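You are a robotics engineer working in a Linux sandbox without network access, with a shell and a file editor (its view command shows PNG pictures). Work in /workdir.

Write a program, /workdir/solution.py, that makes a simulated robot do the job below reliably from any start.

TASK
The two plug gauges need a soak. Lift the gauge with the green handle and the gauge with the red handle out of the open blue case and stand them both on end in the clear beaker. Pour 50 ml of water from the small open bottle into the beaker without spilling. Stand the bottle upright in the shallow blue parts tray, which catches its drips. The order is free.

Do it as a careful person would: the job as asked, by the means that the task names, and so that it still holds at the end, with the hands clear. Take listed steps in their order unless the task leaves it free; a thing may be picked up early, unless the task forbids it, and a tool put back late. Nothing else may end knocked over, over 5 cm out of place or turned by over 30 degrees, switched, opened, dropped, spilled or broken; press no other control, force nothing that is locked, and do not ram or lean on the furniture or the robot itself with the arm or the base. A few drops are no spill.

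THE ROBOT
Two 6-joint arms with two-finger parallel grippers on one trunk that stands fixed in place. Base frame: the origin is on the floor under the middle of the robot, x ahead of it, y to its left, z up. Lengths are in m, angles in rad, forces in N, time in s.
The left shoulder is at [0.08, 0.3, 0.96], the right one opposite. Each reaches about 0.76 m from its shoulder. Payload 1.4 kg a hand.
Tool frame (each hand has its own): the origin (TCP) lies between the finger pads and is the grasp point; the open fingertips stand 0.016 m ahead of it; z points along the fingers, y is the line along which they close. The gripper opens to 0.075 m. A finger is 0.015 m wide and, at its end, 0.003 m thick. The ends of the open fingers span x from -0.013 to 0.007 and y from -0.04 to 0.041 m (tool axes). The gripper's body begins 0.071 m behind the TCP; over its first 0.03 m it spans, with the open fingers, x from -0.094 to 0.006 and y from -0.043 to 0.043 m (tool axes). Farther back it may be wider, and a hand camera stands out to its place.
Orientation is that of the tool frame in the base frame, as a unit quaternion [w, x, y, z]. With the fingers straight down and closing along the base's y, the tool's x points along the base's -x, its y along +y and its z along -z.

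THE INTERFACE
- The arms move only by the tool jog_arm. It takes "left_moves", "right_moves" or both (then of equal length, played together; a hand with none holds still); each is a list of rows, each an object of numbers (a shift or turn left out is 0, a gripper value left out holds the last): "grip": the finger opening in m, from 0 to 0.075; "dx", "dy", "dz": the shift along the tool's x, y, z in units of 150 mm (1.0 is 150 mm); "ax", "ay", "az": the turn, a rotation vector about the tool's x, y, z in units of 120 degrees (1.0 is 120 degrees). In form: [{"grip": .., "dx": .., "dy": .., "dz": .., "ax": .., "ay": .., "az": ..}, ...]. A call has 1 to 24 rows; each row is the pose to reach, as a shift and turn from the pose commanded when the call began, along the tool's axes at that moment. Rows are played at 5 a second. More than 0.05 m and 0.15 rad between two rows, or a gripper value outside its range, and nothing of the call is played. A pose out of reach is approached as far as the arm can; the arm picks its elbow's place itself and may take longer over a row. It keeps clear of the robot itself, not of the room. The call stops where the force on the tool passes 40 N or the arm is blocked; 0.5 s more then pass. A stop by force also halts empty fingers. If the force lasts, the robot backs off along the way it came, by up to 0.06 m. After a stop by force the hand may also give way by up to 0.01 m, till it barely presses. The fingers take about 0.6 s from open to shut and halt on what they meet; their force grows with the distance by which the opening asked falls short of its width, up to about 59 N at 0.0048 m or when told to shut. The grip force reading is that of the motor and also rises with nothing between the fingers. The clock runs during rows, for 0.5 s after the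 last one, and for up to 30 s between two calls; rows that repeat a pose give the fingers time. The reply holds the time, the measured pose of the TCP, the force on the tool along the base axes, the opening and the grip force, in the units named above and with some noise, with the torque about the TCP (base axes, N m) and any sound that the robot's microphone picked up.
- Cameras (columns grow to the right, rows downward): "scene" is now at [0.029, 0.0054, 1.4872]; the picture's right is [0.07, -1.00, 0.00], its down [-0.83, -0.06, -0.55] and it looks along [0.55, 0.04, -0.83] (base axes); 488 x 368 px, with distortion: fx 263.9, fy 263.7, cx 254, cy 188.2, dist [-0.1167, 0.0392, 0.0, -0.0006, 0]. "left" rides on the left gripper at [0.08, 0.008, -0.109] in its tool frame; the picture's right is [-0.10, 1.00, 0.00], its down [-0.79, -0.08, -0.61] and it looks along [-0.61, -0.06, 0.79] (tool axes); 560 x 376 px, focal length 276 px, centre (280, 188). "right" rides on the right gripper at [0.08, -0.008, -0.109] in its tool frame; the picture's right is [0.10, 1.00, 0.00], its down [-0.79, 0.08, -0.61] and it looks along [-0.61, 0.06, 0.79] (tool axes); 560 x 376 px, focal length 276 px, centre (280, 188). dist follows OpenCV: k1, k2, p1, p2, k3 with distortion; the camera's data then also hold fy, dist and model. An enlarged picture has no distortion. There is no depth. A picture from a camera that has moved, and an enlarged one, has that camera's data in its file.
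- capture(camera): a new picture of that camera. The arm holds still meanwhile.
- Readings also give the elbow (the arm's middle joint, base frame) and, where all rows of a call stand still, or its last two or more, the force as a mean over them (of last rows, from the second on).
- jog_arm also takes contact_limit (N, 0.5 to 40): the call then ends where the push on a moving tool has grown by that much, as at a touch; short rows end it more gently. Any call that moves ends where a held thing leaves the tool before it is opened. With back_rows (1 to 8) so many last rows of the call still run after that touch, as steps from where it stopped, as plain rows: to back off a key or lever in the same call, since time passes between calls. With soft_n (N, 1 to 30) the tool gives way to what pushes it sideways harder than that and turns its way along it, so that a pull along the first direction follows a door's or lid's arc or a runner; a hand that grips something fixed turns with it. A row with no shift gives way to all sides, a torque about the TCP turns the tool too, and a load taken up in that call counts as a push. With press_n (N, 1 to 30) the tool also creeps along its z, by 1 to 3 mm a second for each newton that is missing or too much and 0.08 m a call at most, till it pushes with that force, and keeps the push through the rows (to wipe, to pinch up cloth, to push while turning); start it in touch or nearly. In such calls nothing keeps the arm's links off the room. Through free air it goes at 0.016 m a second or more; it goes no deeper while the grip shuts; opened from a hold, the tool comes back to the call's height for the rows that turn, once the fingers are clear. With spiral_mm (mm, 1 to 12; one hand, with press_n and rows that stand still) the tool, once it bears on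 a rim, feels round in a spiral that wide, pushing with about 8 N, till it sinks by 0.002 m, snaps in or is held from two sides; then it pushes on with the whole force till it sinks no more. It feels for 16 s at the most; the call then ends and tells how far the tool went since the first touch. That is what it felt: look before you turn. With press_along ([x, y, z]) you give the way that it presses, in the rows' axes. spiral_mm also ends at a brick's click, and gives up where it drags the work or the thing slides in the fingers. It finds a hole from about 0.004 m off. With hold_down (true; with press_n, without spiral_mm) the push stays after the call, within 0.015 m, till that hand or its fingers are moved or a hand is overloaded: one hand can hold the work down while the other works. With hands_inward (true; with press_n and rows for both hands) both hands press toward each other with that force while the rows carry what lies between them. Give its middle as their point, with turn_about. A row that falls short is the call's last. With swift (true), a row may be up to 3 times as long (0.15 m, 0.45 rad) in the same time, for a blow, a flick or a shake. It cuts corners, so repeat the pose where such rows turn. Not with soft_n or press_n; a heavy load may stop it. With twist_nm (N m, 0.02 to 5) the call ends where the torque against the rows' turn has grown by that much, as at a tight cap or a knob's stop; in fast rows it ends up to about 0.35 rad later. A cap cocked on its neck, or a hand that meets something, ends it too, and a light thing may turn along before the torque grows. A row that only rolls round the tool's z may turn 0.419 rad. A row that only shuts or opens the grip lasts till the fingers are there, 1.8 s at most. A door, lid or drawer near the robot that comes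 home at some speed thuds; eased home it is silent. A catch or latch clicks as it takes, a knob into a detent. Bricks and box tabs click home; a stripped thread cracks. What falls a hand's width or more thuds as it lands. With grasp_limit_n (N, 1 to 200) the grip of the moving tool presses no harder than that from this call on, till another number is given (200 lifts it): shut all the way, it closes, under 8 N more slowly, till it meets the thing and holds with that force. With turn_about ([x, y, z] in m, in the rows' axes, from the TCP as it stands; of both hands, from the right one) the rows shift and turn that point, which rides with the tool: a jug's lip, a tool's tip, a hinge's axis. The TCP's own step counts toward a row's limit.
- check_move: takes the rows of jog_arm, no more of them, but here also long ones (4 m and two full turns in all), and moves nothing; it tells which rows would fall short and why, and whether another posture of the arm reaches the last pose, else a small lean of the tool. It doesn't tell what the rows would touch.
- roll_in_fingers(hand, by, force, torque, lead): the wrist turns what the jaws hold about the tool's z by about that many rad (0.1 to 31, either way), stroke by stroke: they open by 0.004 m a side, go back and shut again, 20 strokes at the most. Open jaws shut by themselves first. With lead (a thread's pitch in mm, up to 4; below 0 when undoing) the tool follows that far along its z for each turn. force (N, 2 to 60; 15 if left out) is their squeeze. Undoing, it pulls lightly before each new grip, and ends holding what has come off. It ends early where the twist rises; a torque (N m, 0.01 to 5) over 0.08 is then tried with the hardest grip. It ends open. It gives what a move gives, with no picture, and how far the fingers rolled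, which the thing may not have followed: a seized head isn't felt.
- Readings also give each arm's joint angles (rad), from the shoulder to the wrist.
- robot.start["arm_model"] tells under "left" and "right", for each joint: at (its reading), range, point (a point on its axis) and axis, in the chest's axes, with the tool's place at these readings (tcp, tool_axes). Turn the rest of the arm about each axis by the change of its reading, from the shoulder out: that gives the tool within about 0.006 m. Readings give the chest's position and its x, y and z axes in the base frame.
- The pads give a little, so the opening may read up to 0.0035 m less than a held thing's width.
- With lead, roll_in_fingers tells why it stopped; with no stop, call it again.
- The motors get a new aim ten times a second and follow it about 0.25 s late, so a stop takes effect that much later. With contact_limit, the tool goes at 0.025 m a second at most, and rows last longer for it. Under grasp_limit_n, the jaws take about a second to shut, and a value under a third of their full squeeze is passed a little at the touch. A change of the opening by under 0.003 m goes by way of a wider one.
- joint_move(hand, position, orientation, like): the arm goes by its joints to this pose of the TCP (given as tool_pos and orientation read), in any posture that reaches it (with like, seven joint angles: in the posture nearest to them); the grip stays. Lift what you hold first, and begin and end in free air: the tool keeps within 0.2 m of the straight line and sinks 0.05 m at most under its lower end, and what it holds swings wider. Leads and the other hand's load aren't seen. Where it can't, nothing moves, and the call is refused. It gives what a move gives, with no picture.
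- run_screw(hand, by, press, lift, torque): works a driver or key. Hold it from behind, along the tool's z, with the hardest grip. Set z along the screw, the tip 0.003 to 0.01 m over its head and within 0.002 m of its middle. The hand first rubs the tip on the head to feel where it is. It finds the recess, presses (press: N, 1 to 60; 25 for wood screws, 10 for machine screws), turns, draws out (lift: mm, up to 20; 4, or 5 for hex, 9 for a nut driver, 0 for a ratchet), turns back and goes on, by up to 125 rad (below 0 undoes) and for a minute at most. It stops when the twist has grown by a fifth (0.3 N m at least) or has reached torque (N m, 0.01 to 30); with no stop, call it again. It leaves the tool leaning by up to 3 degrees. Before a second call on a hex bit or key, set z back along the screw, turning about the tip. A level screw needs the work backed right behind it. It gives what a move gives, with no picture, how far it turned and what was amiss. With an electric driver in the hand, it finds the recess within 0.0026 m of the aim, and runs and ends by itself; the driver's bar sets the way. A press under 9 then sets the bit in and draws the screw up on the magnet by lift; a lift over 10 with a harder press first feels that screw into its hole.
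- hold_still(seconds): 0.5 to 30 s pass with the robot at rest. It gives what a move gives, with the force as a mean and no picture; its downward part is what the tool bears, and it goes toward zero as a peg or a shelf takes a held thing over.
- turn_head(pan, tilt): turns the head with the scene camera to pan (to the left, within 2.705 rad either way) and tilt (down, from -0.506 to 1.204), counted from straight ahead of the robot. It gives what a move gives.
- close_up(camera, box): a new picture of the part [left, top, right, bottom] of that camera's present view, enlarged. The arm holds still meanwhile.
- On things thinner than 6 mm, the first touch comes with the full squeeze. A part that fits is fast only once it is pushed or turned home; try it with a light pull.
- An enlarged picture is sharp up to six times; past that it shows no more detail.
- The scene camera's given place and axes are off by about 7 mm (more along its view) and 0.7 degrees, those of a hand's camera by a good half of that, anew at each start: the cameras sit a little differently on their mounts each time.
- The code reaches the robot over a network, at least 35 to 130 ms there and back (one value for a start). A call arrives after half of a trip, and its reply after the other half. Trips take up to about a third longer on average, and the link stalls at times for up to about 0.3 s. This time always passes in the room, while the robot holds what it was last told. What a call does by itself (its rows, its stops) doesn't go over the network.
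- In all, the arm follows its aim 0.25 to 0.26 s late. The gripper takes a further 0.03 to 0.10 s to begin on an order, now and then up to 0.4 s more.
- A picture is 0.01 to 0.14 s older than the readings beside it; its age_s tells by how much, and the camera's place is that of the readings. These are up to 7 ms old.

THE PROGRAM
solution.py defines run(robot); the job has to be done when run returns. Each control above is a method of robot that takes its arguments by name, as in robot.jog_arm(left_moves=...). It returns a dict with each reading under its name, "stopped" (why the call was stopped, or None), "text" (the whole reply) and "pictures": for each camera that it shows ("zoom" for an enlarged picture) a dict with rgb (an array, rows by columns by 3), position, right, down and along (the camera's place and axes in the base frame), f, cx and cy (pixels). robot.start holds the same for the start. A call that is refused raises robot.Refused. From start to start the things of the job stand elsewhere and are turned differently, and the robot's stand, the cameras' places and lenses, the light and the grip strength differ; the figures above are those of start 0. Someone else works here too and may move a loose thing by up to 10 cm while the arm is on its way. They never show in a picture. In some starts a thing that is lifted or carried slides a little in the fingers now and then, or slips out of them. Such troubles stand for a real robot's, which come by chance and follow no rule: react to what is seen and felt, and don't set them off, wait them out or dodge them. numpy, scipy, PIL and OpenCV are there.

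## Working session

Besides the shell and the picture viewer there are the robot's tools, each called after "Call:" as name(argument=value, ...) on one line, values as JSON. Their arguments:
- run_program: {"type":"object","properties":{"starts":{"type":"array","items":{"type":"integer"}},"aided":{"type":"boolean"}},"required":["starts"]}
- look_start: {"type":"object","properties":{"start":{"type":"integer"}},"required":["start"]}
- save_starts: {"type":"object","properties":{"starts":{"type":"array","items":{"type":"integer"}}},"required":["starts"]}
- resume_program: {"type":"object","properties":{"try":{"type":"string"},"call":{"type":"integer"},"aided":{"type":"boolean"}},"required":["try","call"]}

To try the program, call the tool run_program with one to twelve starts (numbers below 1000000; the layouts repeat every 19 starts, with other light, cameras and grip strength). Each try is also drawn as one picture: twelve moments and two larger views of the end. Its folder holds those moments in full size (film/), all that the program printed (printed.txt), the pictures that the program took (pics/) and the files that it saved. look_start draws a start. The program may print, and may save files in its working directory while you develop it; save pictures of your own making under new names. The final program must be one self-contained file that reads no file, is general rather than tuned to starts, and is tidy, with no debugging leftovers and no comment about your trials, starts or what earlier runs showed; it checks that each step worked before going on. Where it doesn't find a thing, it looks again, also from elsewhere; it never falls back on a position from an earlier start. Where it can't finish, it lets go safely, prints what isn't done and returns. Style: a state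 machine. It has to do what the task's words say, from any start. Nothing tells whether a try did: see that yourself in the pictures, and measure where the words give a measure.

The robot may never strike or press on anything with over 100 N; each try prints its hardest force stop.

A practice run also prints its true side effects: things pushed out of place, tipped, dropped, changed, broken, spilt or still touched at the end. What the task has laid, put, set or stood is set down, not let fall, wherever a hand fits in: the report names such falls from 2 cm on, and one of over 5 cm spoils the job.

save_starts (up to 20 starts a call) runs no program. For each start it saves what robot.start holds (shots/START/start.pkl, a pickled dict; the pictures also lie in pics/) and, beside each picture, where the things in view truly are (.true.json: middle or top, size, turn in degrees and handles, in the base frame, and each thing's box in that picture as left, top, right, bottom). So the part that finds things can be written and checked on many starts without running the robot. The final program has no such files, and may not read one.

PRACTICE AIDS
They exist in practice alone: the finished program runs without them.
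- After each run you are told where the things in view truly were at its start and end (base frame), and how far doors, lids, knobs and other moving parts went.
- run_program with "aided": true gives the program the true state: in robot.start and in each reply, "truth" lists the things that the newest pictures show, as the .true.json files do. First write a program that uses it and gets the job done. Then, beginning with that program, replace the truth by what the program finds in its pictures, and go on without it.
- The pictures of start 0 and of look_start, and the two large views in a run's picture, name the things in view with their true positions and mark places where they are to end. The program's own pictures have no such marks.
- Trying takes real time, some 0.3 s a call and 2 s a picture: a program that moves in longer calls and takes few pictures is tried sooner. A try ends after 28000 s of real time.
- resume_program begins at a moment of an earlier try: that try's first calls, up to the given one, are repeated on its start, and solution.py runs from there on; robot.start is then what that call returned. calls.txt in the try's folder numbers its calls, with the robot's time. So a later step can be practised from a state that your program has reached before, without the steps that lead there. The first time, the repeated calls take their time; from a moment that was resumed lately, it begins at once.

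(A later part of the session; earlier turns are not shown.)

```bash
cd /workdir && ls && wc -l src/*.py && cat tools/build.sh && cat src/p1_core.py
```

```text
__pycache__
pics
runs
shots
solution.py
src
start0
tools
view
   165 src/base0.py
    99 src/dev.py
   411 src/p1_core.py
   192 src/p2_view.py
   312 src/p3_find.py
   333 src/p4_plan.py
   586 src/p5_job.py
    12 src/x_aim.py
    27 src/x_fric.py
     2 src/x_gauges.py
    11 src/x_rim.py
    15 src/x_side.py
    12 src/x_survey.py
    15 src/x_watch.py
  2192 total
#!/bin/bash
# build.sh [dev [extra.py]]
cd /workdir
cat src/p[0-9]_*.py > solution.py
[ "$1" = dev ] && cat src/dev.py $2 >> solution.py
python -m py_compile solution.py && wc -l solution.py
"""Soak two plug gauges: pour 50 ml into the beaker, stand the bottle in the tray, stand the gauges in the beaker.

The left hand works the bottle and the right hand the gauges. The head camera finds things roughly and reads the
water level; each hand's own camera guides that hand, because the arms are soft and their readings are a little off.
Lengths are in m; angles are in rad, except headings, pitches and slants, which are in degrees.
"""
import itertools
import math
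from collections import Counter, namedtuple

import cv2
import numpy as np
from scipy import ndimage
from scipy.optimize import least_squares
from scipy.spatial.transform import Rotation

# Sizes of the workplace and its things.
BENCH_Z = 0.88
BEAKER_RADIUS, BEAKER_BORE, BEAKER_HEIGHT, BEAKER_FLOOR = 0.036, 0.033, 0.095, 0.003
BOTTLE_RADIUS, BOTTLE_HEIGHT, MOUTH_RADIUS = 0.0245, 0.14, 0.011
TRAY_SIZE, TRAY_FLOOR = (0.15, 0.11, 0.018), 0.004
CASE_SIZE, CASE_FLOOR, LID_OPEN = (0.13, 0.164, 0.028), 0.0035, 105
LID_SIZE, LABEL_SPAN = (0.012, 0.164, 0.132), (0.051, 0.090)
FOOT_RING, RIM = (0.0219, 0.0265, 0.001), (0.0337, 0.0354, 0.094)  # inner radius, outer radius, height
SPOUT_LENGTH, SPOUT_ARC = 0.0035, 29
CASE_WALLS = [((x, 0, 0.014), (0.005, 0.164, 0.028)) for x in (-0.0625, 0.0625)] + [((-0.072, 0.02, 0.023), (0.02, 0.02, 0.046))]
CASE_WALLS += [((0, y, 0.014), (0.13, 0.005, 0.028)) for y in (-0.0795, 0.0795)]
WATER_INDEX = 1.333
WORK_AREA = (0.28, 0.74), (-0.5, 0.55)
CONTROLS_Y = 0.49  # the belt's controls stand on the bench somewhere left of this
GAUGE_LENGTH, HANDLE_LENGTH, HANDLE_FLATS, HANDLE_RADIUS, STEEL_RADIUS = 0.08, 0.054, 0.013, 0.0072, 0.005

# The gripper in its tool frame: rows of (z, x of the finger's slanted edge, finger thickness).
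FINGER = np.array([(0.016, -0.003, 0.003), (0.004, -0.014, 0.005), (-0.0085, -0.0255, 0.007), (-0.029, -0.046, 0.012),
                   (-0.041, -0.060, 0.016), (-0.047, -0.077, 0.018), (-0.053, -0.094, 0.020), (-0.095, -0.094, 0.022)])
FINGER_BACK, TIP_ROUNDING = 0.0065, 0.0045
HAND_CAMERA = np.array([0.08, 0.0, -0.109])
WIDE_OPEN = 0.075
UP = np.array([0.0, 0.0, 1.0])


class Setback(Exception):
    """A step did not work out."""


# ---------------------------------------------------------------------------------------------------------- geometry

Pose = namedtuple("Pose", "p R")
NO_ERROR = Pose(np.zeros(3), np.eye(3))


def unit(v):
    return np.asarray(v, float) / np.linalg.norm(v)


def turn(vector):
    return cv2.Rodrigues(np.asarray(vector, float))[0]


def turn_vector(matrix):
    return Rotation.from_matrix(matrix).as_rotvec()


def turn_about(axis, degrees):
    return turn(unit(axis) * math.radians(degrees))


def turn_between(a, b):
    """The least rotation that takes direction a to direction b."""
    axis = np.cross(unit(a), unit(b))
    return turn(axis / max(np.linalg.norm(axis), 1e-9) * math.atan2(np.linalg.norm(axis), unit(a) @ unit(b)))


def level(degrees):
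    """The level unit vector of a heading."""
    return np.array([math.cos(math.radians(degrees)), math.sin(math.radians(degrees)), 0.0])


def heading_of(v):
    return math.degrees(math.atan2(v[1], v[0]))


def flat_distance(a, b):
    return math.hypot(a[0] - b[0], a[1] - b[1])


def pointing(heading, pitch):
    """Tool axes with the fingers along a heading, pitched down, and the hand camera underneath."""
    side = level(heading + 90)
    z = turn_about(side, pitch) @ level(heading)
    return np.column_stack([np.cross(side, z), side, z])


def shifted(pose, shift):
    return Pose(pose.p + shift, pose.R)


def placed(points, pose):
    return np.asarray(points) @ pose.R.T + pose.p


def relative(points, pose):
    return (np.asarray(points) - pose.p) @ pose.R


def composed(frame, pose):
    return Pose(placed(pose.p, frame), frame.R @ pose.R)


def seen_from(frame, pose):
    return Pose(relative(pose.p, frame), frame.R.T @ pose.R)


def angle_between(a, b):
    return math.degrees(math.acos(np.clip(unit(a) @ unit(b), -1, 1)))


def circle(radius, z=0.0, count=36):
    a = np.linspace(0, 2 * math.pi, count, endpoint=False)
    return np.column_stack([radius * np.cos(a), radius * np.sin(a), np.full(count, z)])


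def gripper_points(gap):
    """Points on the fingers, the body, the wrist and the hand camera, in the tool frame."""
    points = []
    for z in np.linspace(FINGER[0, 0], FINGER[-1, 0], 24):
        edge, thick = (np.interp(-z, -FINGER[:, 0], FINGER[:, k]) for k in (1, 2))
        points += itertools.product(np.linspace(FINGER_BACK, edge, 5), (-gap / 2 - thick, 0, gap / 2 + thick), [z])
    points += itertools.product(np.linspace(FINGER_BACK, -0.094, 5), (-0.043, 0.043), (-0.071, -0.101))
    for z in np.linspace(-0.1, -0.2, 5):
        points += list(circle(0.034, z, 10) + [-0.044, 0, 0])
    points += itertools.product((0.03, 0.055, 0.08, 0.108), (-0.022, 0.022), (-0.105, -0.135))
    return np.array(points)


def depth_out(beyond):
    """The distance from a body, negative inside it, given how far a point lies beyond each of its square faces."""
    return np.linalg.norm(np.maximum(beyond, 0), axis=-1) + np.minimum(beyond.max(axis=-1), 0)


class Obstacles:
    """Upright cylinders and boxes that a hand has to keep clear of."""

    def __init__(self):
        self.cylinders, self.boxes = [], []

    def add_cylinder(self, foot, radius, height):
        self.cylinders.append((foot, radius, height))

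    def add_box(self, pose, size):
        self.boxes.append((pose, np.array(size) / 2))

    def clearance(self, points):
        """The least distance of the points from any obstacle, negative inside one."""
        beyond = [np.column_stack([np.hypot(*(points - foot)[:, :2].T) - radius, points[:, 2] - foot[2] - height])
                  for foot, radius, height in self.cylinders]
        beyond += [np.abs(relative(points, pose)) - half for pose, half in self.boxes]
        return min((depth_out(d).min() for d in beyond), default=1.0)


# -------------------------------------------------------------------------------------------------------------- arms

JOINTS = [0, 1, 3, 4, 5, 6]


class Kinematics:
    """Forward and inverse kinematics of one arm, from the robot's own arm model."""

    MARGIN = np.array([0.05, 0.05, 0.2, 0.05, 0.1, 0.05])
    AMPLE = np.array([0.15, 0.15, 0.85, 0.15, 0.3, 0.15])
    EXACT = 2e-4

    def __init__(self, model, chest):
        self.zero = np.array(model["at"])[JOINTS]
        self.axes = np.array([unit(model["axis"][j]) for j in JOINTS])
        self.points = np.array(model["point"])[JOINTS] + chest
        self.low, self.high = np.array(model["range"])[JOINTS].T
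        self.tool = Pose(np.array(model["tcp"]) + chest, Rotation.from_matrix(np.array(model["tool_axes"]).T).as_matrix())

    def chain(self, q):
        R, t, axes, points = np.eye(3), np.zeros(3), [], []
        for axis, point, angle in zip(self.axes, self.points, q - self.zero):
            axes.append(R @ axis)
            points.append(R @ point + t)
            step = turn(axis * angle)
            t, R = t + R @ (point - step @ point), R @ step
        return Pose(R @ self.tool.p + t, R @ self.tool.R), np.array(axes), np.array(points)

    def pose(self, q):
        return self.chain(q)[0]

    def descend(self, goal, q):
        """From a posture toward a pose. Returns how far the pose is still missed, and the posture."""
        low, high, best = self.low + self.MARGIN, self.high - self.MARGIN, (math.inf, q)
        for _ in range(40):
            pose, axes, points = self.chain(q)
            error = np.r_[goal.p - pose.p, 0.2 * cv2.Rodrigues(goal.R @ pose.R.T)[0].ravel()]
            miss, last = np.linalg.norm(error), best[0]
            best = (miss, q) if miss < last else best
            if miss < self.EXACT or abs(miss - last) < 1e-5:
                break
            jacobian = np.r_[np.cross(axes, pose.p - points).T, 0.2 * axes.T]
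            for _ in range(2):
                step = jacobian.T @ np.linalg.solve(jacobian @ jacobian.T + (1e-5 + 0.02 * miss) * np.eye(6), error)
                jacobian[:, ((q <= low) & (step < 0)) | ((q >= high) & (step > 0))] = 0
            q = np.clip(q + step / max(1, np.abs(step).max() / 0.5), low, high)
        return best

    def solve(self, goal, near=None, within=EXACT):
        """Joint angles for a pose, continuing from `near` if given; None if it is out of reach."""
        seeds = [near] if near is not None else [np.array([0, 0.4, 1.6, 0.5, 1.57, roll]) for roll in (0, 1.5, -1.5)]
        return next((q for miss, q in (self.descend(goal, seed) for seed in seeds) if miss < within), None)

    def ease(self, *poses):
        """How far the joints stay from their ends over some neighbouring poses: 1 is ample, below 0 is out of reach."""
        q, least = None, 1.0
        for pose in poses:
            q = self.solve(pose, q)
            if q is None:
                return -1.0
            least = min(least, *(np.minimum(q - self.low, self.high - q) - self.MARGIN) / (self.AMPLE - self.MARGIN))
        return least


class Link:
    """The robot, with its newest readings."""

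    def __init__(self, robot):
        self.robot, self.readings = robot, robot.start

    def call(self, name, **arguments):
        try:
            reply = getattr(self.robot, name)(**arguments)
        except self.robot.Refused as refusal:
            raise Setback(f"{name} was refused: {refusal}") from refusal
        if "left_tool_pos" in reply:
            self.readings = reply
        return reply

    def wait(self, seconds):
        self.call("hold_still", seconds=seconds)


class Arm:
    """One arm. It keeps track of the commanded pose and leads each soft joint by its friction and its load."""

    FRICTION = np.array([0.003, 0.010, 0.010, 0.008, 0.006, 0.004])
    MOST_TRIM = 0.045
    RAISE = np.array([0, -1.0, -0.5, 0.3, 0, 0])

    def __init__(self, link, side):
        self.link, self.side = link, side
        self.kinematics = Kinematics(link.robot.start["arm_model"][side], np.array(link.robot.start["chest position"]))
        self.base = self.kinematics.points[0]
        self.camera = Camera(link, side, self)
        self.error = NO_ERROR
        self.resume()

    def resume(self):
        """Take up from where the arm stands."""
        self.aim, self.goal_q = self.read_pose, self.q
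        self.trim, self.way = np.zeros(6), np.zeros(6)

    def reading(self, name):
        return self.link.readings[f"{self.side}_{name}"]

    def corrected(self, pose):
        """Where the tool truly is at a reading, as far as `error` is known."""
        return Pose(pose.p + self.error.p, self.error.R @ pose.R)

    def as_read(self, pose):
        return Pose(pose.p - self.error.p, self.error.R.T @ pose.R)

    @property
    def read_pose(self):
        w, x, y, z = self.reading("orientation")
        return Pose(np.array(self.reading("tool_pos")), Rotation.from_quat([x, y, z, w]).as_matrix())

    @property
    def pose(self):
        return self.corrected(self.read_pose)

    @property
    def goal(self):
        return self.corrected(self.kinematics.pose(self.goal_q))

    @property
    def q(self):
        return np.array(self.reading("joint angles"))[JOINTS]

    @property
    def gap(self):
        return self.reading("finger_gap")

    def bearing(self, point):
        return heading_of(point - self.base)

    def ease(self, *poses):
        return self.kinematics.ease(*map(self.as_read, poses))

    def limbs(self, q):
        """Points round the upper arm and round the forearm in a posture."""
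        shoulder, elbow, wrist = self.kinematics.chain(q)[2][1:4]
        return [np.concatenate([end + circle(radius, 0, 12) @ turn_between(UP, b - a).T for end in (a, b)])
                for a, b, radius in ((shoulder, elbow, 0.05), (elbow, wrist, 0.03))]

    def learn_error(self, point, way, true_point, true_way):
        """Correct the readings, by which a point and a direction that are tied to the tool seem to be elsewhere."""
        swing, tool = turn_between(way, true_way), self.pose.p
        self.error = Pose(self.error.p + true_point + swing @ (tool - point) - tool, swing @ self.error.R)

    def play(self, postures, grip=None):
        """Send joint postures as rows, one row each."""
        kin = self.kinematics
        for first in range(0, len(postures), 24):
            rows = []
            for q in postures[first:first + 24]:
                self.way = np.clip(self.way + (q - self.goal_q) / 0.003, -1, 1)
                self.goal_q = q
                aim = kin.pose(np.clip(q + self.FRICTION * self.way + self.trim, kin.low + 0.02, kin.high - 0.02))
                move = np.r_[relative(aim.p, self.aim) / 0.15, turn_vector(self.aim.R.T @ aim.R) / math.radians(120)]
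                rows.append(dict(zip(("dx", "dy", "dz", "ax", "ay", "az"), move.tolist())))
                if grip is not None:
                    rows[-1]["grip"] = grip
            try:
                reply = self.link.call("jog_arm", **{f"{self.side}_moves": rows})
                if reply["stopped"] or "out of reach" in reply["text"]:
                    raise Setback(f"the {self.side} arm stopped short: {reply['stopped'] or 'out of reach'}")
            except Setback:
                self.resume()
                raise
            self.aim = aim

    def move(self, *poses, step=0.025, swing=0.08, grip=None):
        """Go through the poses in straight lines, by at most `step` and `swing` a row."""
        start, q, postures = self.goal, self.goal_q, []
        for end in poses:
            rotation = turn_vector(start.R.T @ end.R)
            count = math.ceil(max(np.linalg.norm(end.p - start.p) / step, np.linalg.norm(rotation) / swing, 1))
            for part in np.arange(1, count + 1) / count:
                pose = Pose(start.p + (end.p - start.p) * part, start.R @ turn(rotation * part))
                q = self.kinematics.solve(self.as_read(pose), q, within=0.01)
                if q is None:
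                    raise Setback(f"a pose is out of the {self.side} arm's reach")
                postures.append(q)
            start = end
        self.play(postures, grip)

    def travel(self, goal, obstacles, load=(), grip=None):
        """Swing by the joints to a pose, in an arc as high as the obstacles call for."""
        kin = self.kinematics
        end = kin.solve(self.as_read(goal))
        if end is None:
            raise Setback(f"a pose is out of the {self.side} arm's reach")
        body = np.array([*gripper_points(max(self.gap, grip or 0)), *load])
        share = np.linspace(0, 1, 120)
        arcs = []
        for height in (0, 0.1, 0.2, 0.35, 0.5):
            way = self.goal_q + np.outer(share, end - self.goal_q) + np.outer(np.sin(math.pi * share), height * self.RAISE)
            way = np.clip(way, kin.low + kin.MARGIN, kin.high - kin.MARGIN)
            room = [obstacles.clearance(placed(body, kin.pose(q))) for q in way[::7]]
            arcs.append((min(room), way))
            if min(room) > min(0.035, room[0], room[-1]) - 0.003:
                break
        way = max(arcs, key=lambda arc: arc[0])[1]
        poses = [kin.pose(q) for q in way]
        rows = np.cumsum([0] + [max(np.linalg.norm(b.p - a.p) / 0.03, np.linalg.norm(turn_vector(a.R.T @ b.R)) / 0.1)
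                                for a, b in zip(poses, poses[1:])])
        self.play([way[min(np.searchsorted(rows, row), len(way) - 1)]
                   for row in np.linspace(0, rows[-1], math.ceil(rows[-1]) + 2)[1:]], grip)

    def rise(self, z):
        """Go straight up to a height, or as far as the arm reaches."""
        start = self.goal
        for lift in np.arange(z - start.p[2], 0.005, -0.02):
            if self.kinematics.solve(self.as_read(shifted(start, lift * UP)), self.goal_q) is not None:
                return self.move(shifted(start, lift * UP))

    def settle(self, within=0.002):
        """Trim the joints till the tool stands at its goal. Only for use in free air."""
        for _ in range(3):
            goal, pose = self.goal, self.pose
            if np.linalg.norm(goal.p - pose.p) < within and np.linalg.norm(turn_vector(goal.R.T @ pose.R)) < 8 * within:
                return
            short = self.goal_q - self.q
            short[np.abs(short) < 0.002] = 0
            self.trim = np.clip(self.trim + short, -self.MOST_TRIM, self.MOST_TRIM)
            self.way = np.where(short == 0, self.way, np.sign(short))
            self.play([self.goal_q])

    def creep(self, *poses):
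        """Go slowly through the poses; each leg makes up for the lag that the leg before it ended with."""
        for pose in poses:
            self.move(shifted(pose, np.clip(self.goal.p - self.pose.p, -0.015, 0.015)), step=0.005)

    def lower_till_touch(self, depth, step=0.003):
        """Feel down by at most `depth`; the tool has touched where it stops following. Returns whether it has."""
        heights, lag = [self.pose.p[2]] * 2, self.pose.p[2] - self.goal.p[2]
        for _ in range(math.ceil(depth / step)):
            self.move(shifted(self.goal, -step * UP), step=step)
            heights.append(self.pose.p[2])
            behind = heights[-1] - self.goal.p[2] - lag
            if behind > 0.014 or behind > 0.0065 and heights[-3] - heights[-1] < 0.7 * step:
                return True
        return False

    def set_gap(self, gap):
        self.link.call("jog_arm", **{f"{self.side}_moves": [{"grip": gap}]})

    def squeeze(self, force):
        self.link.call("jog_arm", **{f"{self.side}_moves": [{"grip": 0}] * 3}, grasp_limit_n=force)
```

```bash
cd /workdir && cat src/p2_view.py src/p3_find.py
```

```text
# ------------------------------------------------------------------------------------------------------------ seeing

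# Hue and its half width in degrees, and the least saturation.
COLOURS = {"label": (38, 13, 0.4), "faint label": (38, 15, 0.2), "red": (-5, 22, 0.27), "green": (143, 32, 0.27),
           "case": (216, 20, 0.3)}


def white_balanced(rgb):
    pixels = rgb[::4, ::4].reshape(-1, 3)
    most = pixels.max(axis=1)
    grey = pixels[(most > 60) & (most < 235) & (pixels.min(axis=1) > 0.7 * most)]
    return rgb if len(grey) < 300 else rgb / np.median(grey / grey.mean(axis=1, keepdims=True), axis=0)


class View:
    """One picture with the pose and the lens of its camera."""

    def __init__(self, picture):
        self.rgb = white_balanced(np.asarray(picture["rgb"], np.float32))
        self.size = np.array(self.rgb.shape[1::-1])
        axes = np.column_stack([picture["right"], picture["down"], picture["along"]])
        self.pose = Pose(np.array(picture["position"]), Rotation.from_matrix(axes).as_matrix())
        self.focal = np.array([picture["f"], picture.get("fy", picture["f"])], float)
        self.centre = np.array([picture["cx"], picture["cy"]]) - 0.5
        self.dist = np.array(picture.get("dist", np.zeros(5)), float)

    def bend(self, flat):
        k1, k2, p1, p2, k3 = self.dist
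        x, y = flat[..., 0], flat[..., 1]
        r2 = x * x + y * y
        scale = 1 + r2 * (k1 + r2 * (k2 + r2 * k3))
        return np.stack([x * scale + 2 * p1 * x * y + p2 * (r2 + 2 * x * x),
                         y * scale + 2 * p2 * x * y + p1 * (r2 + 2 * y * y)], axis=-1)

    def project(self, points):
        local = relative(points, self.pose)
        return self.bend(local[..., :2] / np.maximum(local[..., 2:], 1e-3)) * self.focal + self.centre

    def rays(self, pixels):
        """The directions of pixels, scaled to a depth of one."""
        bent = flat = (np.asarray(pixels, float) - self.centre) / self.focal
        for _ in range(8):
            flat = flat + bent - self.bend(flat)
        return np.concatenate([flat, np.ones_like(flat[..., :1])], axis=-1) @ self.pose.R.T

    def at_height(self, pixels, z):
        rays = self.rays(pixels)
        return self.pose.p + rays * (z - self.pose.p[2]) / rays[..., 2:]

    def shows(self, points, margin=0):
        pixels = self.project(points)
        return ((pixels >= margin) & (pixels <= self.size - 1 - margin)).all(axis=-1)

    def pixel_size(self, point):
        return relative(point, self.pose)[2] / self.focal[0]

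    def sample(self, image, points):
        return ndimage.map_coordinates(image, np.moveaxis(self.project(points)[..., ::-1], -1, 0), order=1, mode="nearest")

    def box_round(self, points):
        """The box for a close-up that shows all the points."""
        pixels = self.project(points)
        low, high = pixels.min(axis=0), pixels.max(axis=0)
        half = self.size / 2 * np.clip(((high - low) / self.size).max(), 1 / 6, 1)
        middle = np.clip((low + high) / 2, half, self.size - half)
        return [int(v) for v in (*(middle - half), *(middle + half))]

    def mask(self, *bodies):
        """The pixels that convex bodies cover."""
        mask = np.zeros(self.rgb.shape[:2], np.uint8)
        for points in bodies:
            ahead = np.linalg.norm(points - self.pose.p, axis=1) < 2 * relative(points, self.pose)[:, 2]
            if ahead.any():
                cv2.fillConvexPoly(mask, cv2.convexHull(np.rint(self.project(points[ahead])).astype(np.int32)), 1)
        return mask > 0

    def shade(self, blur=0.7):
        """The logarithm of the brightness, so that differences are contrasts."""
        return cv2.GaussianBlur(np.log(self.rgb.mean(axis=2) + 8), (0, 0), blur)

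    def paint(self, colour):
        """How surely each pixel has one of the job's colours, from 0 to 1."""
        hue, sat, value = cv2.split(cv2.cvtColor(cv2.GaussianBlur(self.rgb, (0, 0), 0.6), cv2.COLOR_RGB2HSV))
        middle, width, least = COLOURS[colour]
        off = np.abs((hue - middle + 180) % 360 - 180)
        return np.clip(np.minimum.reduce([(width - off) / 12, (sat - least) / 0.2, (value - 22) / 16]) + 0.5, 0, 1)


class Camera:
    """The head's camera, or that of an arm's hand."""

    def __init__(self, link, name, arm=None):
        self.link, self.name, self.arm = link, name, arm
        self.misfit = np.zeros(3)
        self.wide = None

    def view(self, picture):
        view = View(picture)
        if self.arm is not None:
            view.pose = composed(self.arm.pose, shifted(seen_from(self.arm.read_pose, view.pose), self.misfit))
        return view

    def look(self):
        self.wide = self.view(self.link.call("capture", camera=self.name)["pictures"][self.name])
        return self.wide

    def close_up(self, points):
        """An enlarged picture of some points; the camera must not have moved since its last look."""
        return self.view(self.link.call("close_up", camera=self.name, box=self.wide.box_round(points))["pictures"]["zoom"])


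def likeness(before, now, region, hidden, play):
    """How alike the edges in a region of two views are, shifted by up to `play` pixels; 1 if too few of them show."""
    old, new = (np.dstack(np.gradient(view.shade())) for view in (before, now))
    seen = region & ~hidden
    if (old[seen] ** 2).sum() < 0.25 * (old[region] ** 2).sum() or not seen.any():
        return 1.0
    return max(unit(old[seen].ravel()) @ unit(np.roll(new, shift, (0, 1))[seen].ravel())
               for shift in itertools.product(range(-play, play + 1), repeat=2))


Fit = namedtuple("Fit", "pose share")


def blobs(mask, close=1):
    """The pixels of each patch of a mask, largest first."""
    labels, count = ndimage.label(cv2.morphologyEx(mask.astype(np.uint8), cv2.MORPH_CLOSE, np.ones((close, close))))
    patches = ndimage.value_indices(labels, ignore_value=0).values()
    return sorted((np.column_stack(p[::-1]).astype(np.float32) for p in patches if len(p[0]) > 12), key=len, reverse=True)


def traced(view, pose, loop, count=80):
    """Evenly spread points of a model's closed loop, with their outward normals in the picture."""
    loop = np.r_[loop, loop[:1]]
    pixels = view.project(placed(loop, pose))
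    sides = np.diff(pixels, axis=0)
    run = np.r_[0, np.cumsum(np.linalg.norm(sides, axis=1))]
    marks = (np.arange(count) + 0.5) / count * run[-1]
    normals = sides[np.searchsorted(run, marks) - 1] @ [[0, -1], [1, 0]]
    normals *= math.copysign(1, cv2.contourArea(pixels.astype(np.float32), oriented=True))
    points = np.column_stack([np.interp(marks, run, c) for c in loop.T])
    return np.c_[points, normals / np.linalg.norm(normals, axis=1, keepdims=True)]


def silhouette(*parts):
    """The outline of convex parts."""
    def outline(view, pose):
        hulls = [cv2.convexHull(view.project(placed(part, pose)).astype(np.float32), returnPoints=False) for part in parts]
        return np.concatenate([traced(view, pose, part[hull.ravel()]) for part, hull in zip(parts, hulls)])
    return outline


def tamed(misses):
    """Misses with the large ones made small, so that they can't rule a fit."""
    return np.sign(misses) * np.sqrt(np.log1p(misses ** 2))


def fit_outline(view, image, outline, pose, spread, reaches, least=0.25):
    """Move a model from `pose` till its outline lies where the image falls off by at least `least`.

    `spread` is how far it may shift along and turn about its own axes, `reaches` are the search widths in pixels, and
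    the result's share is the part of the outline that was met.
    """
    spread, change, share = np.array(spread, float), np.zeros(6), 0.0

    def moved(c):
        return Pose(pose.p + pose.R @ (c * spread)[:3], pose.R @ turn((c * spread)[3:]))

    for reach in reaches:
        points, normals = np.hsplit(outline(view, moved(change)), [3])
        pixels = view.project(placed(points, moved(change)))
        steps = np.arange(-reach - 3, reach + 3.1, 0.25)
        strips = pixels[:, None] + normals[:, None] * steps[:, None]
        values = ndimage.map_coordinates(image, [strips[..., 1], strips[..., 0]], order=1, mode="nearest")
        fall = -14 * ndimage.gaussian_filter1d(values, 4, axis=1, order=1, mode="nearest")
        fall[:, np.abs(steps) > reach] = 0
        best = np.argmax(fall * (1 - 0.4 * np.abs(steps) / reach), axis=1)
        peak = np.maximum(fall - 0.6 * fall[np.arange(len(best)), best, None], 0) * (np.abs(steps - steps[best, None]) < 2.5)
        offset = peak @ steps / np.maximum(peak.sum(axis=1), 1e-9)
        met = (fall.max(axis=1) > least) & view.shows(placed(points, moved(change)), 2)
        if met.sum() < 10:
            return Fit(moved(change), 0.0)
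        edges, scale = pixels + normals * offset[:, None], max(reach / 4, 0.5)

        def misses(c):
            return ((view.project(placed(points[met], moved(c))) - edges[met]) * normals[met]).sum(axis=1)

        change = least_squares(lambda c: np.r_[tamed(misses(c) / scale), c], change, max_nfev=15).x
        share = (np.abs(misses(change)) < 2 * scale).sum() / len(points)
    return Fit(moved(change), share)


# ------------------------------------------------------------------------------------------------------------ things

def corners(size, pose=Pose(np.zeros(3), np.eye(3))):
    return placed(np.array(list(itertools.product((-0.5, 0.5), repeat=3))) * size, pose)


def standing(point, yaw=0.0, z=BENCH_Z):
    return Pose(np.array([point[0], point[1], z]), turn_about(UP, yaw))


def on_bench(points):
    (x0, x1), (y0, y1) = WORK_AREA
    return (x0 < points[..., 0]) & (points[..., 0] < x1) & (y0 < points[..., 1]) & (points[..., 1] < y1)


def flat_box(view, pixels, z):
    """Middle, length, width and heading of a patch that lies level at a height."""
    points = view.at_height(cv2.convexHull(pixels)[:, 0], z)
    (x, y), (a, b), angle = cv2.minAreaRect(points[:, :2].astype(np.float32))
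    return np.array([x, y, z]), max(a, b), min(a, b), angle + (90 if a < b else 0)


def best_fit(fits):
    return max(fits, key=lambda fit: fit.share, default=Fit(None, 0.0))


def best_of(fits, least):
    """The pose of the best fit, or None if even that is poor."""
    best = best_fit(fits)
    return best.pose if best.share >= least else None


# Models. The bottle, the beaker, the tray and the case have their origin in the middle of their foot, with z up; x points
# to the case's hinge and the beaker's spout. A gauge has its origin in the middle of its handle, with x toward the steel.
TRAY = corners(TRAY_SIZE) + [0, 0, TRAY_SIZE[2] / 2]
CASE_BOX = Pose(np.array([0, 0, CASE_SIZE[2] / 2]), np.eye(3))
CASE_LID = Pose(np.array([0.087, 0, 0.091]), turn_about([0, 1, 0], LID_OPEN - 90))
HANDLE = np.array([(end * HANDLE_LENGTH / 2, y, z) for end in (-1, 1) for y, z, _ in circle(HANDLE_FLATS / 3 ** 0.5, 0, 6)])
GAUGE_JOINT, GAUGE_FOOT = np.array([HANDLE_LENGTH / 2, 0, 0]), np.array([GAUGE_LENGTH - HANDLE_LENGTH / 2, 0, 0])


def find_tray(view, case):
    red, green, blue = cv2.split(np.log(cv2.GaussianBlur(view.rgb, (0, 0), 0.6) + 8))
    light = green - np.median(green)
    tint = np.clip(np.minimum.reduce([(green - red) / 0.12 - 0.35, (blue - green) / 0.05 + 2.5, light / 0.3 + 1]), 0, 1)
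    fits = []
    for patch in blobs(tint > 0.5, 3):
        middle, length, width, yaw = flat_box(view, patch, BENCH_Z + TRAY_SIZE[2] / 2)
        if on_bench(middle) and 0.1 < length < 0.2 and 0.07 < width < 0.15 and flat_distance(middle, case.p) > 0.1:
            fits += [fit_outline(view, tint, silhouette(TRAY), standing(middle, yaw + extra), (0.02, 0.02, 0, 0, 0, 0.3), (6, 3))
                     for extra in (0, 90)]
    return best_of(fits, 0.55)


def find_case(view):
    paint, outline = view.paint("case"), silhouette(corners(CASE_SIZE, CASE_BOX), corners(LID_SIZE, CASE_LID))
    for patch in blobs(paint > 0.5, 3)[:3]:
        middle = view.at_height(patch.mean(axis=0), BENCH_Z + 0.05)
        if on_bench(middle) and len(patch) * view.pixel_size(middle) ** 2 > 0.012:
            guesses = [standing(middle - 0.04 * level(yaw), yaw) for yaw in range(0, 360, 30)]
            return best_of((fit_outline(view, paint, outline, guess, (0.03, 0.03, 0, 0, 0, 0.3), (12, 6, 3))
                            for guess in guesses), 0.4)
    return None


def label_outline(view, pose):
    """The outline of the side of the bottle's label that faces the camera."""
    eye = relative(view.pose.p, pose)
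    half = math.degrees(math.acos(min(BOTTLE_RADIUS / math.hypot(*eye[:2]), 0.9)))
    arc = np.array([BOTTLE_RADIUS * level(heading_of(eye) + a) for a in np.linspace(-half, half, 25)])
    return traced(view, pose, np.r_[arc + LABEL_SPAN[0] * UP, arc[::-1] + LABEL_SPAN[1] * UP])


def spot_bottles(view):
    """Places where a label's colour shows in a wide view."""
    patches = blobs(view.paint("faint label") > 0.5, 5)
    places = [(view.at_height(p.mean(axis=0), BENCH_Z + np.mean(LABEL_SPAN)), len(p)) for p in patches]
    return [standing(p + 0.01 * unit(p * [1, 1, 0])) for p, area in places if on_bench(p) and area * view.pixel_size(p) ** 2 > 2e-4]


def fit_standing_bottle(view, guess):
    return fit_outline(view, view.paint("label"), label_outline, guess, (0.02, 0.02, 0, 0, 0, 0), (24, 12, 6, 3))


def aimed_at(view, pose, point, patch):
    """A pose swung about the camera till a point of the model shows in the middle of a patch."""
    low, high = patch.min(axis=0), patch.max(axis=0)
    swing = turn_between(placed(point, pose) - view.pose.p, view.rays((low + high) / 2))
    return Pose(view.pose.p + swing @ (pose.p - view.pose.p), swing @ pose.R)


def fit_near_bottle(view, guess, within):
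    """The bottle in a hand's view, where its label shows within some distance of the guess."""
    paint, middle = view.paint("label"), np.array([0, 0, np.mean(LABEL_SPAN)])
    size = view.pixel_size(placed(middle, guess))
    guesses = [aimed_at(view, guess, middle, patch) for patch in blobs(paint > 0.5, 5) if len(patch) * size ** 2 > 4e-4]
    return best_of((fit_outline(view, paint, label_outline, g, (0.02, 0.02, 0.02, 0.015, 0.015, 0), (16, 10, 6, 3))
                    for g in guesses if np.linalg.norm(g.p - guess.p) < within), 0.45)


def fit_held_bottle(view, guess, slides):
    paint, spread = view.paint("label"), (0.003, 0.003, 0.012, 0, 0, 0)
    return best_fit(fit_outline(view, paint, label_outline, shifted(guess, -slid * guess.R[:, 2]), spread, (20, 10, 5, 3))
                    for slid in slides)


def steel_first(view, pose):
    """A gauge's pose with x toward the end where the shiny steel shows."""
    shade = view.shade()
    strip = np.array([[(HANDLE_LENGTH / 2 + x, y, 0) for y in np.linspace(-0.007, 0.007, 15)] for x in np.linspace(0.007, 0.019, 7)])
    ways = [pose, Pose(pose.p, pose.R @ turn_about(UP, 180))]
    return max(ways, key=lambda way: np.median(np.abs(np.diff(view.sample(shade, placed(strip, way)), 2)).mean(axis=1)))


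def spot_gauges(view, colour):
    """Poses of the patches that could be a gauge's handle lying down."""
    boxes = [flat_box(view, patch, BENCH_Z + 0.01) for patch in blobs(view.paint(colour) > 0.5, 2)]
    return [Pose(middle, turn_about(UP, yaw)) for middle, length, width, yaw in boxes
            if on_bench(middle) and 0.025 < length < 0.085 and width < 0.032]


def fit_lying_gauge(view, colour, guess):
    return fit_outline(view, view.paint(colour), silhouette(HANDLE), guess, (0.01, 0.01, 0, 0, 0, 0.1), (12, 6, 3, 3))


def band_outline(band, arc=180):
    """The outline of a level band, within some degrees of its side that is far from the camera."""
    inner, outer, height = band

    def outline(view, pose):
        marks = np.concatenate([traced(view, pose, circle(radius, height, 120), 60) * [1, 1, 1, side, side]
                                for radius, side in ((inner, -1), (outer, 1))])
        away = unit(-relative(view.pose.p, pose)[:2])
        return marks[marks[:, :2] @ away >= np.hypot(*marks[:, :2].T) * math.cos(math.radians(arc))]
    return outline


def rim_outline(view, pose):
    """The outline of the round bead along the beaker's rim and spout."""
    inner, outer, height = RIM
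    spout = SPOUT_LENGTH * np.clip(1 - np.abs((np.arange(0, 360, 3) + 180) % 360 - 180) / SPOUT_ARC, 0, 1) ** 1.5
    marks = traced(view, pose, circle((inner + outer) / 2 + spout, height, 120), 60)
    across = (outer - inner) / 2 * marks[:, 3:] @ view.pose.R[:, :2].T @ pose.R
    return np.concatenate([np.c_[marks[:, :3] + side * across, side * marks[:, 3:]] for side in (-1, 1)])


def ring_scores(view, band, places):
    """How well a dark band shows where `places` puts the points of a beaker, for each of its many choices."""
    inner, outer, height = band
    size = view.pixel_size(np.median(places(height * UP[None]), axis=0)[0])
    width = 2 * int(0.004 / size) + 3
    dark = np.minimum(cv2.morphologyEx(view.shade(0.5), cv2.MORPH_BLACKHAT, np.ones((width, width))), 0.3)
    dark = cv2.GaussianBlur(dark, (0, 0), 0.0008 / size)
    on, *off = (view.sample(dark, places(circle((inner + outer) / 2 + beside, height, 24))).mean(axis=1)
                for beside in (0, -0.007, 0.007))
    return on - np.mean(off, axis=0)


def spot_beakers(view):
    """The likeliest places of the beaker in a wide view: it shows as a dark ring in its foot and a dark rim."""
    grid = np.stack(np.meshgrid(*(np.arange(*span, 0.003) for span in WORK_AREA), [BENCH_Z]), axis=-1).reshape(-1, 3)
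    scores = ring_scores(view, FOOT_RING, lambda points: grid[:, None] + points)
    grid, scores = grid[np.argsort(scores)[-1500:]], np.sort(scores)[-1500:]
    scores += ring_scores(view, RIM, lambda points: grid[:, None] + points)
    places = []
    for place in grid[np.argsort(-scores)]:
        if len(places) < 3 and all(flat_distance(place, other) > 0.03 for other in places):
            places.append(place)
    return [standing(place) for place in places]


def refit_rim(view, guess):
    """The beaker as its rim shows it from afar, from a close guess."""
    pose, share = fit_outline(view, -view.shade(), rim_outline, guess, (0.008, 0.008, 0.008, 0, 0, 0.3), (7, 4, 3), 0.12)
    middle = view.at_height(view.project(pose.p + RIM[2] * UP), BENCH_Z + RIM[2])
    return Fit(standing(middle, heading_of(pose.R[:, 0])), share)


def fit_rim(view, guess):
    place = fit_outline(view, -view.shade(), band_outline(RIM), guess, (0.01, 0.01, 0, 0, 0, 0), (14, 7), 0.12).pose.p
    return best_fit(refit_rim(view, standing(place, yaw)) for yaw in range(0, 360, 30))


def refraction(view, beaker):
    """How far the beaker's foot ring seems to shift, away from the camera, for each ml of water."""
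    sight = unit(beaker.p - view.pose.p)
    sine = math.hypot(*sight[:2])
    slope = math.tan(math.asin(sine)) - math.tan(math.asin(sine / WATER_INDEX))
    return unit(sight * [1, 1, 0]) * slope * 1e-6 / (math.pi * BEAKER_BORE ** 2)


def fit_foot_ring(view, guess):
    """The foot ring as it seems to lie, without its near side, which water may hide."""
    return fit_outline(view, -view.shade(), band_outline(FOOT_RING, 125), guess, (0.004, 0.004, 0, 0, 0, 0), (9, 5, 3, 3), 0.08)


def spot_near_beaker(view, guess, bands, degrees):
    """The guess swung about a hand's camera, by some degrees at most, till bands of the beaker meet the picture's."""
    angles = np.radians(np.linspace(-degrees, degrees, 111))
    swings = Rotation.from_rotvec([view.pose.R @ (a, b, 0) for a in angles for b in angles]).as_matrix()
    eye = view.pose.p
    scores = sum(ring_scores(view, band, lambda points: eye + (placed(points, guess) - eye) @ swings.transpose(0, 2, 1))
                 for band in bands)
    swing = swings[np.argmax(scores)]
    return Pose(eye + swing @ (guess.p - eye), swing @ guess.R)


def fit_near_rim(view, guess):
    """The beaker in the view of a hand that looks at its mouth from the side."""
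    shade = -view.shade(1.0)
    pose = fit_outline(view, shade, band_outline(RIM), guess, (0.015, 0.015, 0.015, 0.02, 0.02, 0), (20, 10), 0.12).pose
    return fit_outline(view, shade, rim_outline, pose, (0.01, 0.01, 0.01, 0.05, 0.05, 0.1), (8, 5, 4, 4), 0.12)


def fit_near_foot(view, guess):
    """The dry beaker in a hand's view. Seen flatly through the glass, its foot ring seems a little smaller."""
    scale = min(1 - 0.0026 * (angle_between(view.pose.p - guess.p, guess.R[:, 2]) - 43), 1)
    band = np.multiply(FOOT_RING, scale)
    return fit_outline(view, -view.shade(1.0), band_outline(band), guess, (0.015, 0.015, 0.015, 0.05, 0.05, 0), (10, 6, 4, 4), 0.08)


def fit_near_gauge(view, colour, guess, within):
    """A lying gauge in a hand's view, where its handle shows within some distance of the guess."""
    paint, size, fits = view.paint(colour), view.pixel_size(guess.p), []
    for patch in blobs(paint > 0.5, 3):
        middle, length, width, yaw = flat_box(view, patch, guess.p[2])
        if 2e-4 < len(patch) * size ** 2 < 2e-3 and flat_distance(middle, guess.p) < within:
            yaw += 180 * (level(yaw) @ guess.R[:, 0] < 0)
            pose = aimed_at(view, Pose(guess.p, turn_about(UP, yaw)), np.zeros(3), patch)
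            fits.append(fit_outline(view, paint, silhouette(HANDLE), pose, (0.015, 0.015, 0.015, 0.2, 0.04, 0.1), (14, 8, 4, 3)))
    return best_of(fits, 0.6)


def fit_fingertips(views, gaps, tool):
    """The tool's pose as the fingertips show it in two views that differ only in the gap."""
    tips = [np.array([(x, side * (gap / 2 + y), z - TIP_ROUNDING) for z, edge, thick in FINGER[:4]
                      for x in (edge, FINGER_BACK) for y in (0, thick)]) for side in (-1, 1) for gap in gaps]

    def outline(view, pose):
        marks = silhouette(*tips)(view, pose)
        return marks[marks[:, 2] > -0.02]
    change = views[0].shade() - views[1].shade()
    change = np.abs(change - np.median(change))
    guesses = [shifted(tool, tool.R @ (x, y, 0)) for x in (-0.006, 0, 0.006) for y in (-0.005, 0, 0.005)]
    return best_of((fit_outline(views[0], change, outline, guess, (0.005, 0.005, 0.005, 0, 0, 0), (10, 6, 3, 2), 0.15)
                    for guess in guesses), 0.4)


def fit_held_gauge(view, colour, guess):
    paint = view.paint(colour)
    return max((fit_outline(view, paint, silhouette(HANDLE), shifted(guess, slid * guess.R[:, 0]),
                            (0.006, 0, 0.001, 0, 0.02, 0), (16, 8, 4, 3)) for slid in (0, 0.008, -0.008)), key=lambda fit: fit.share)


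def lower_handle(view, pose):
    marks = silhouette(HANDLE)(view, pose)
    return marks[marks[:, 0] > -0.008]


def spot_held_gauge(bare, view, colour, guess, within):
    """Fit a held gauge in the view of a camera that stands still; the fit says nothing about its distance.

    The gauge shows as a change from the bare view: a coloured handle that ends in lighter steel.
    """
    rays = view.rays(np.dstack(np.meshgrid(*map(np.arange, view.size))))
    before = np.dstack([bare.sample(channel, view.pose.p + rays) for channel in cv2.split(bare.rgb)])
    change = cv2.GaussianBlur(np.log((view.rgb + 8) / (before + 8)), (0, 0), 1.2)
    change = np.minimum(np.abs(change - np.median(change, axis=(0, 1))).max(axis=2) / 0.3, 1)
    joint, down = placed(GAUGE_JOINT, guess), guess.R[:, 0]
    side, sight = unit(np.cross(down, joint - view.pose.p)), turn_between(UP, joint - view.pose.p)
    shifts = np.array(list(itertools.product(np.arange(-within, within, 0.0008), repeat=2))) @ sight[:, :2].T

    def mean(image, alongs, besides):
        points = [joint + along * down + beside * side for along, beside in itertools.product(alongs, besides)]
        return view.sample(image, shifts[:, None] + points).mean(axis=1)

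    handle, steel = (np.linspace(-0.02, -0.004, 4), (-0.005, 0, 0.005)), (np.linspace(0.009, 0.027, 5), (-0.003, 0, 0.003))
    around = (handle[0], (-0.0095, 0.0095)), (steel[0], (-0.0075, 0.0075)), ((0.035, 0.039), steel[1])
    paint, shade = view.paint(colour), view.shade(1.2)
    scores = mean(change, *handle) + mean(change, *steel) - 2 * np.mean([mean(change, *part) for part in around], axis=0)
    scores += mean(paint, *handle) - mean(paint, *steel) + np.clip(mean(shade, *steel) - mean(shade, *handle), 0, 0.7)
    guess = shifted(guess, shifts[np.argmax(scores)])
    return fit_outline(view, paint * change, lower_handle, guess, (0.004, 0.004, 0.004, 0, 0.07, 0.07), (10, 6, 4, 3))


def cross_sights(views, gauges):
    """The place of a gauge's joint and its direction, from its poses in two views, and how far the views disagree."""
    rays = [unit(placed(GAUGE_JOINT, gauge) - view.pose.p) for view, gauge in zip(views, gauges)]
    across = [np.eye(3) - np.outer(ray, ray) for ray in rays]
    joint = np.linalg.solve(sum(across), sum(part @ view.pose.p for part, view in zip(across, views)))
    way = unit(np.cross(*(np.cross(ray, gauge.R[:, 0]) for ray, gauge in zip(rays, gauges))))
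    return joint, way * np.sign(-way[2]), 2 * np.linalg.norm(across[0] @ (joint - views[0].pose.p))


def find_standing_gauge(view, colour, beaker, likely_foot):
    """The pose of a gauge that stands on the beaker's floor, upright or leaning on the wall, if its handle shows there."""
    paint = cv2.GaussianBlur(view.paint(colour), (0, 0), 0.003 / view.pixel_size(beaker.p))
    feet = np.concatenate([circle(r, BEAKER_FLOOR + 0.001, 1 + int(r / 0.0003)) for r in np.arange(0, 0.029, 0.002)])
    wall = circle(BEAKER_BORE - HANDLE_RADIUS, 0, 48)
    leaning = np.repeat(feet[::3], len(wall), axis=0)
    feet, tops = np.r_[feet, leaning], np.r_[feet, np.tile(wall, (len(feet[::3]), 1))]
    tops[:, 2] = feet[:, 2] + np.sqrt(GAUGE_LENGTH ** 2 - ((tops - feet)[:, :2] ** 2).sum(axis=1))
    down = (feet - tops) / GAUGE_LENGTH
    on, off = (view.sample(paint, beaker.p + tops[:, None] + down[:, None] * np.array(marks)[:, None]).mean(axis=1)
               for marks in (np.linspace(0.002, HANDLE_LENGTH - 0.002, 8), [-0.011, HANDLE_LENGTH + 0.011]))
    shown = on - 0.4 * off
    best = np.argmax(shown + 0.06 * (down[:, 2] < -0.9999) - 4 * np.hypot(*(feet - likely_foot)[:, :2].T))
    if shown[best] < 0.45:
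        return None
    return Pose(beaker.p + tops[best] + down[best] * HANDLE_LENGTH / 2, turn_between([1, 0, 0], down[best]))
```

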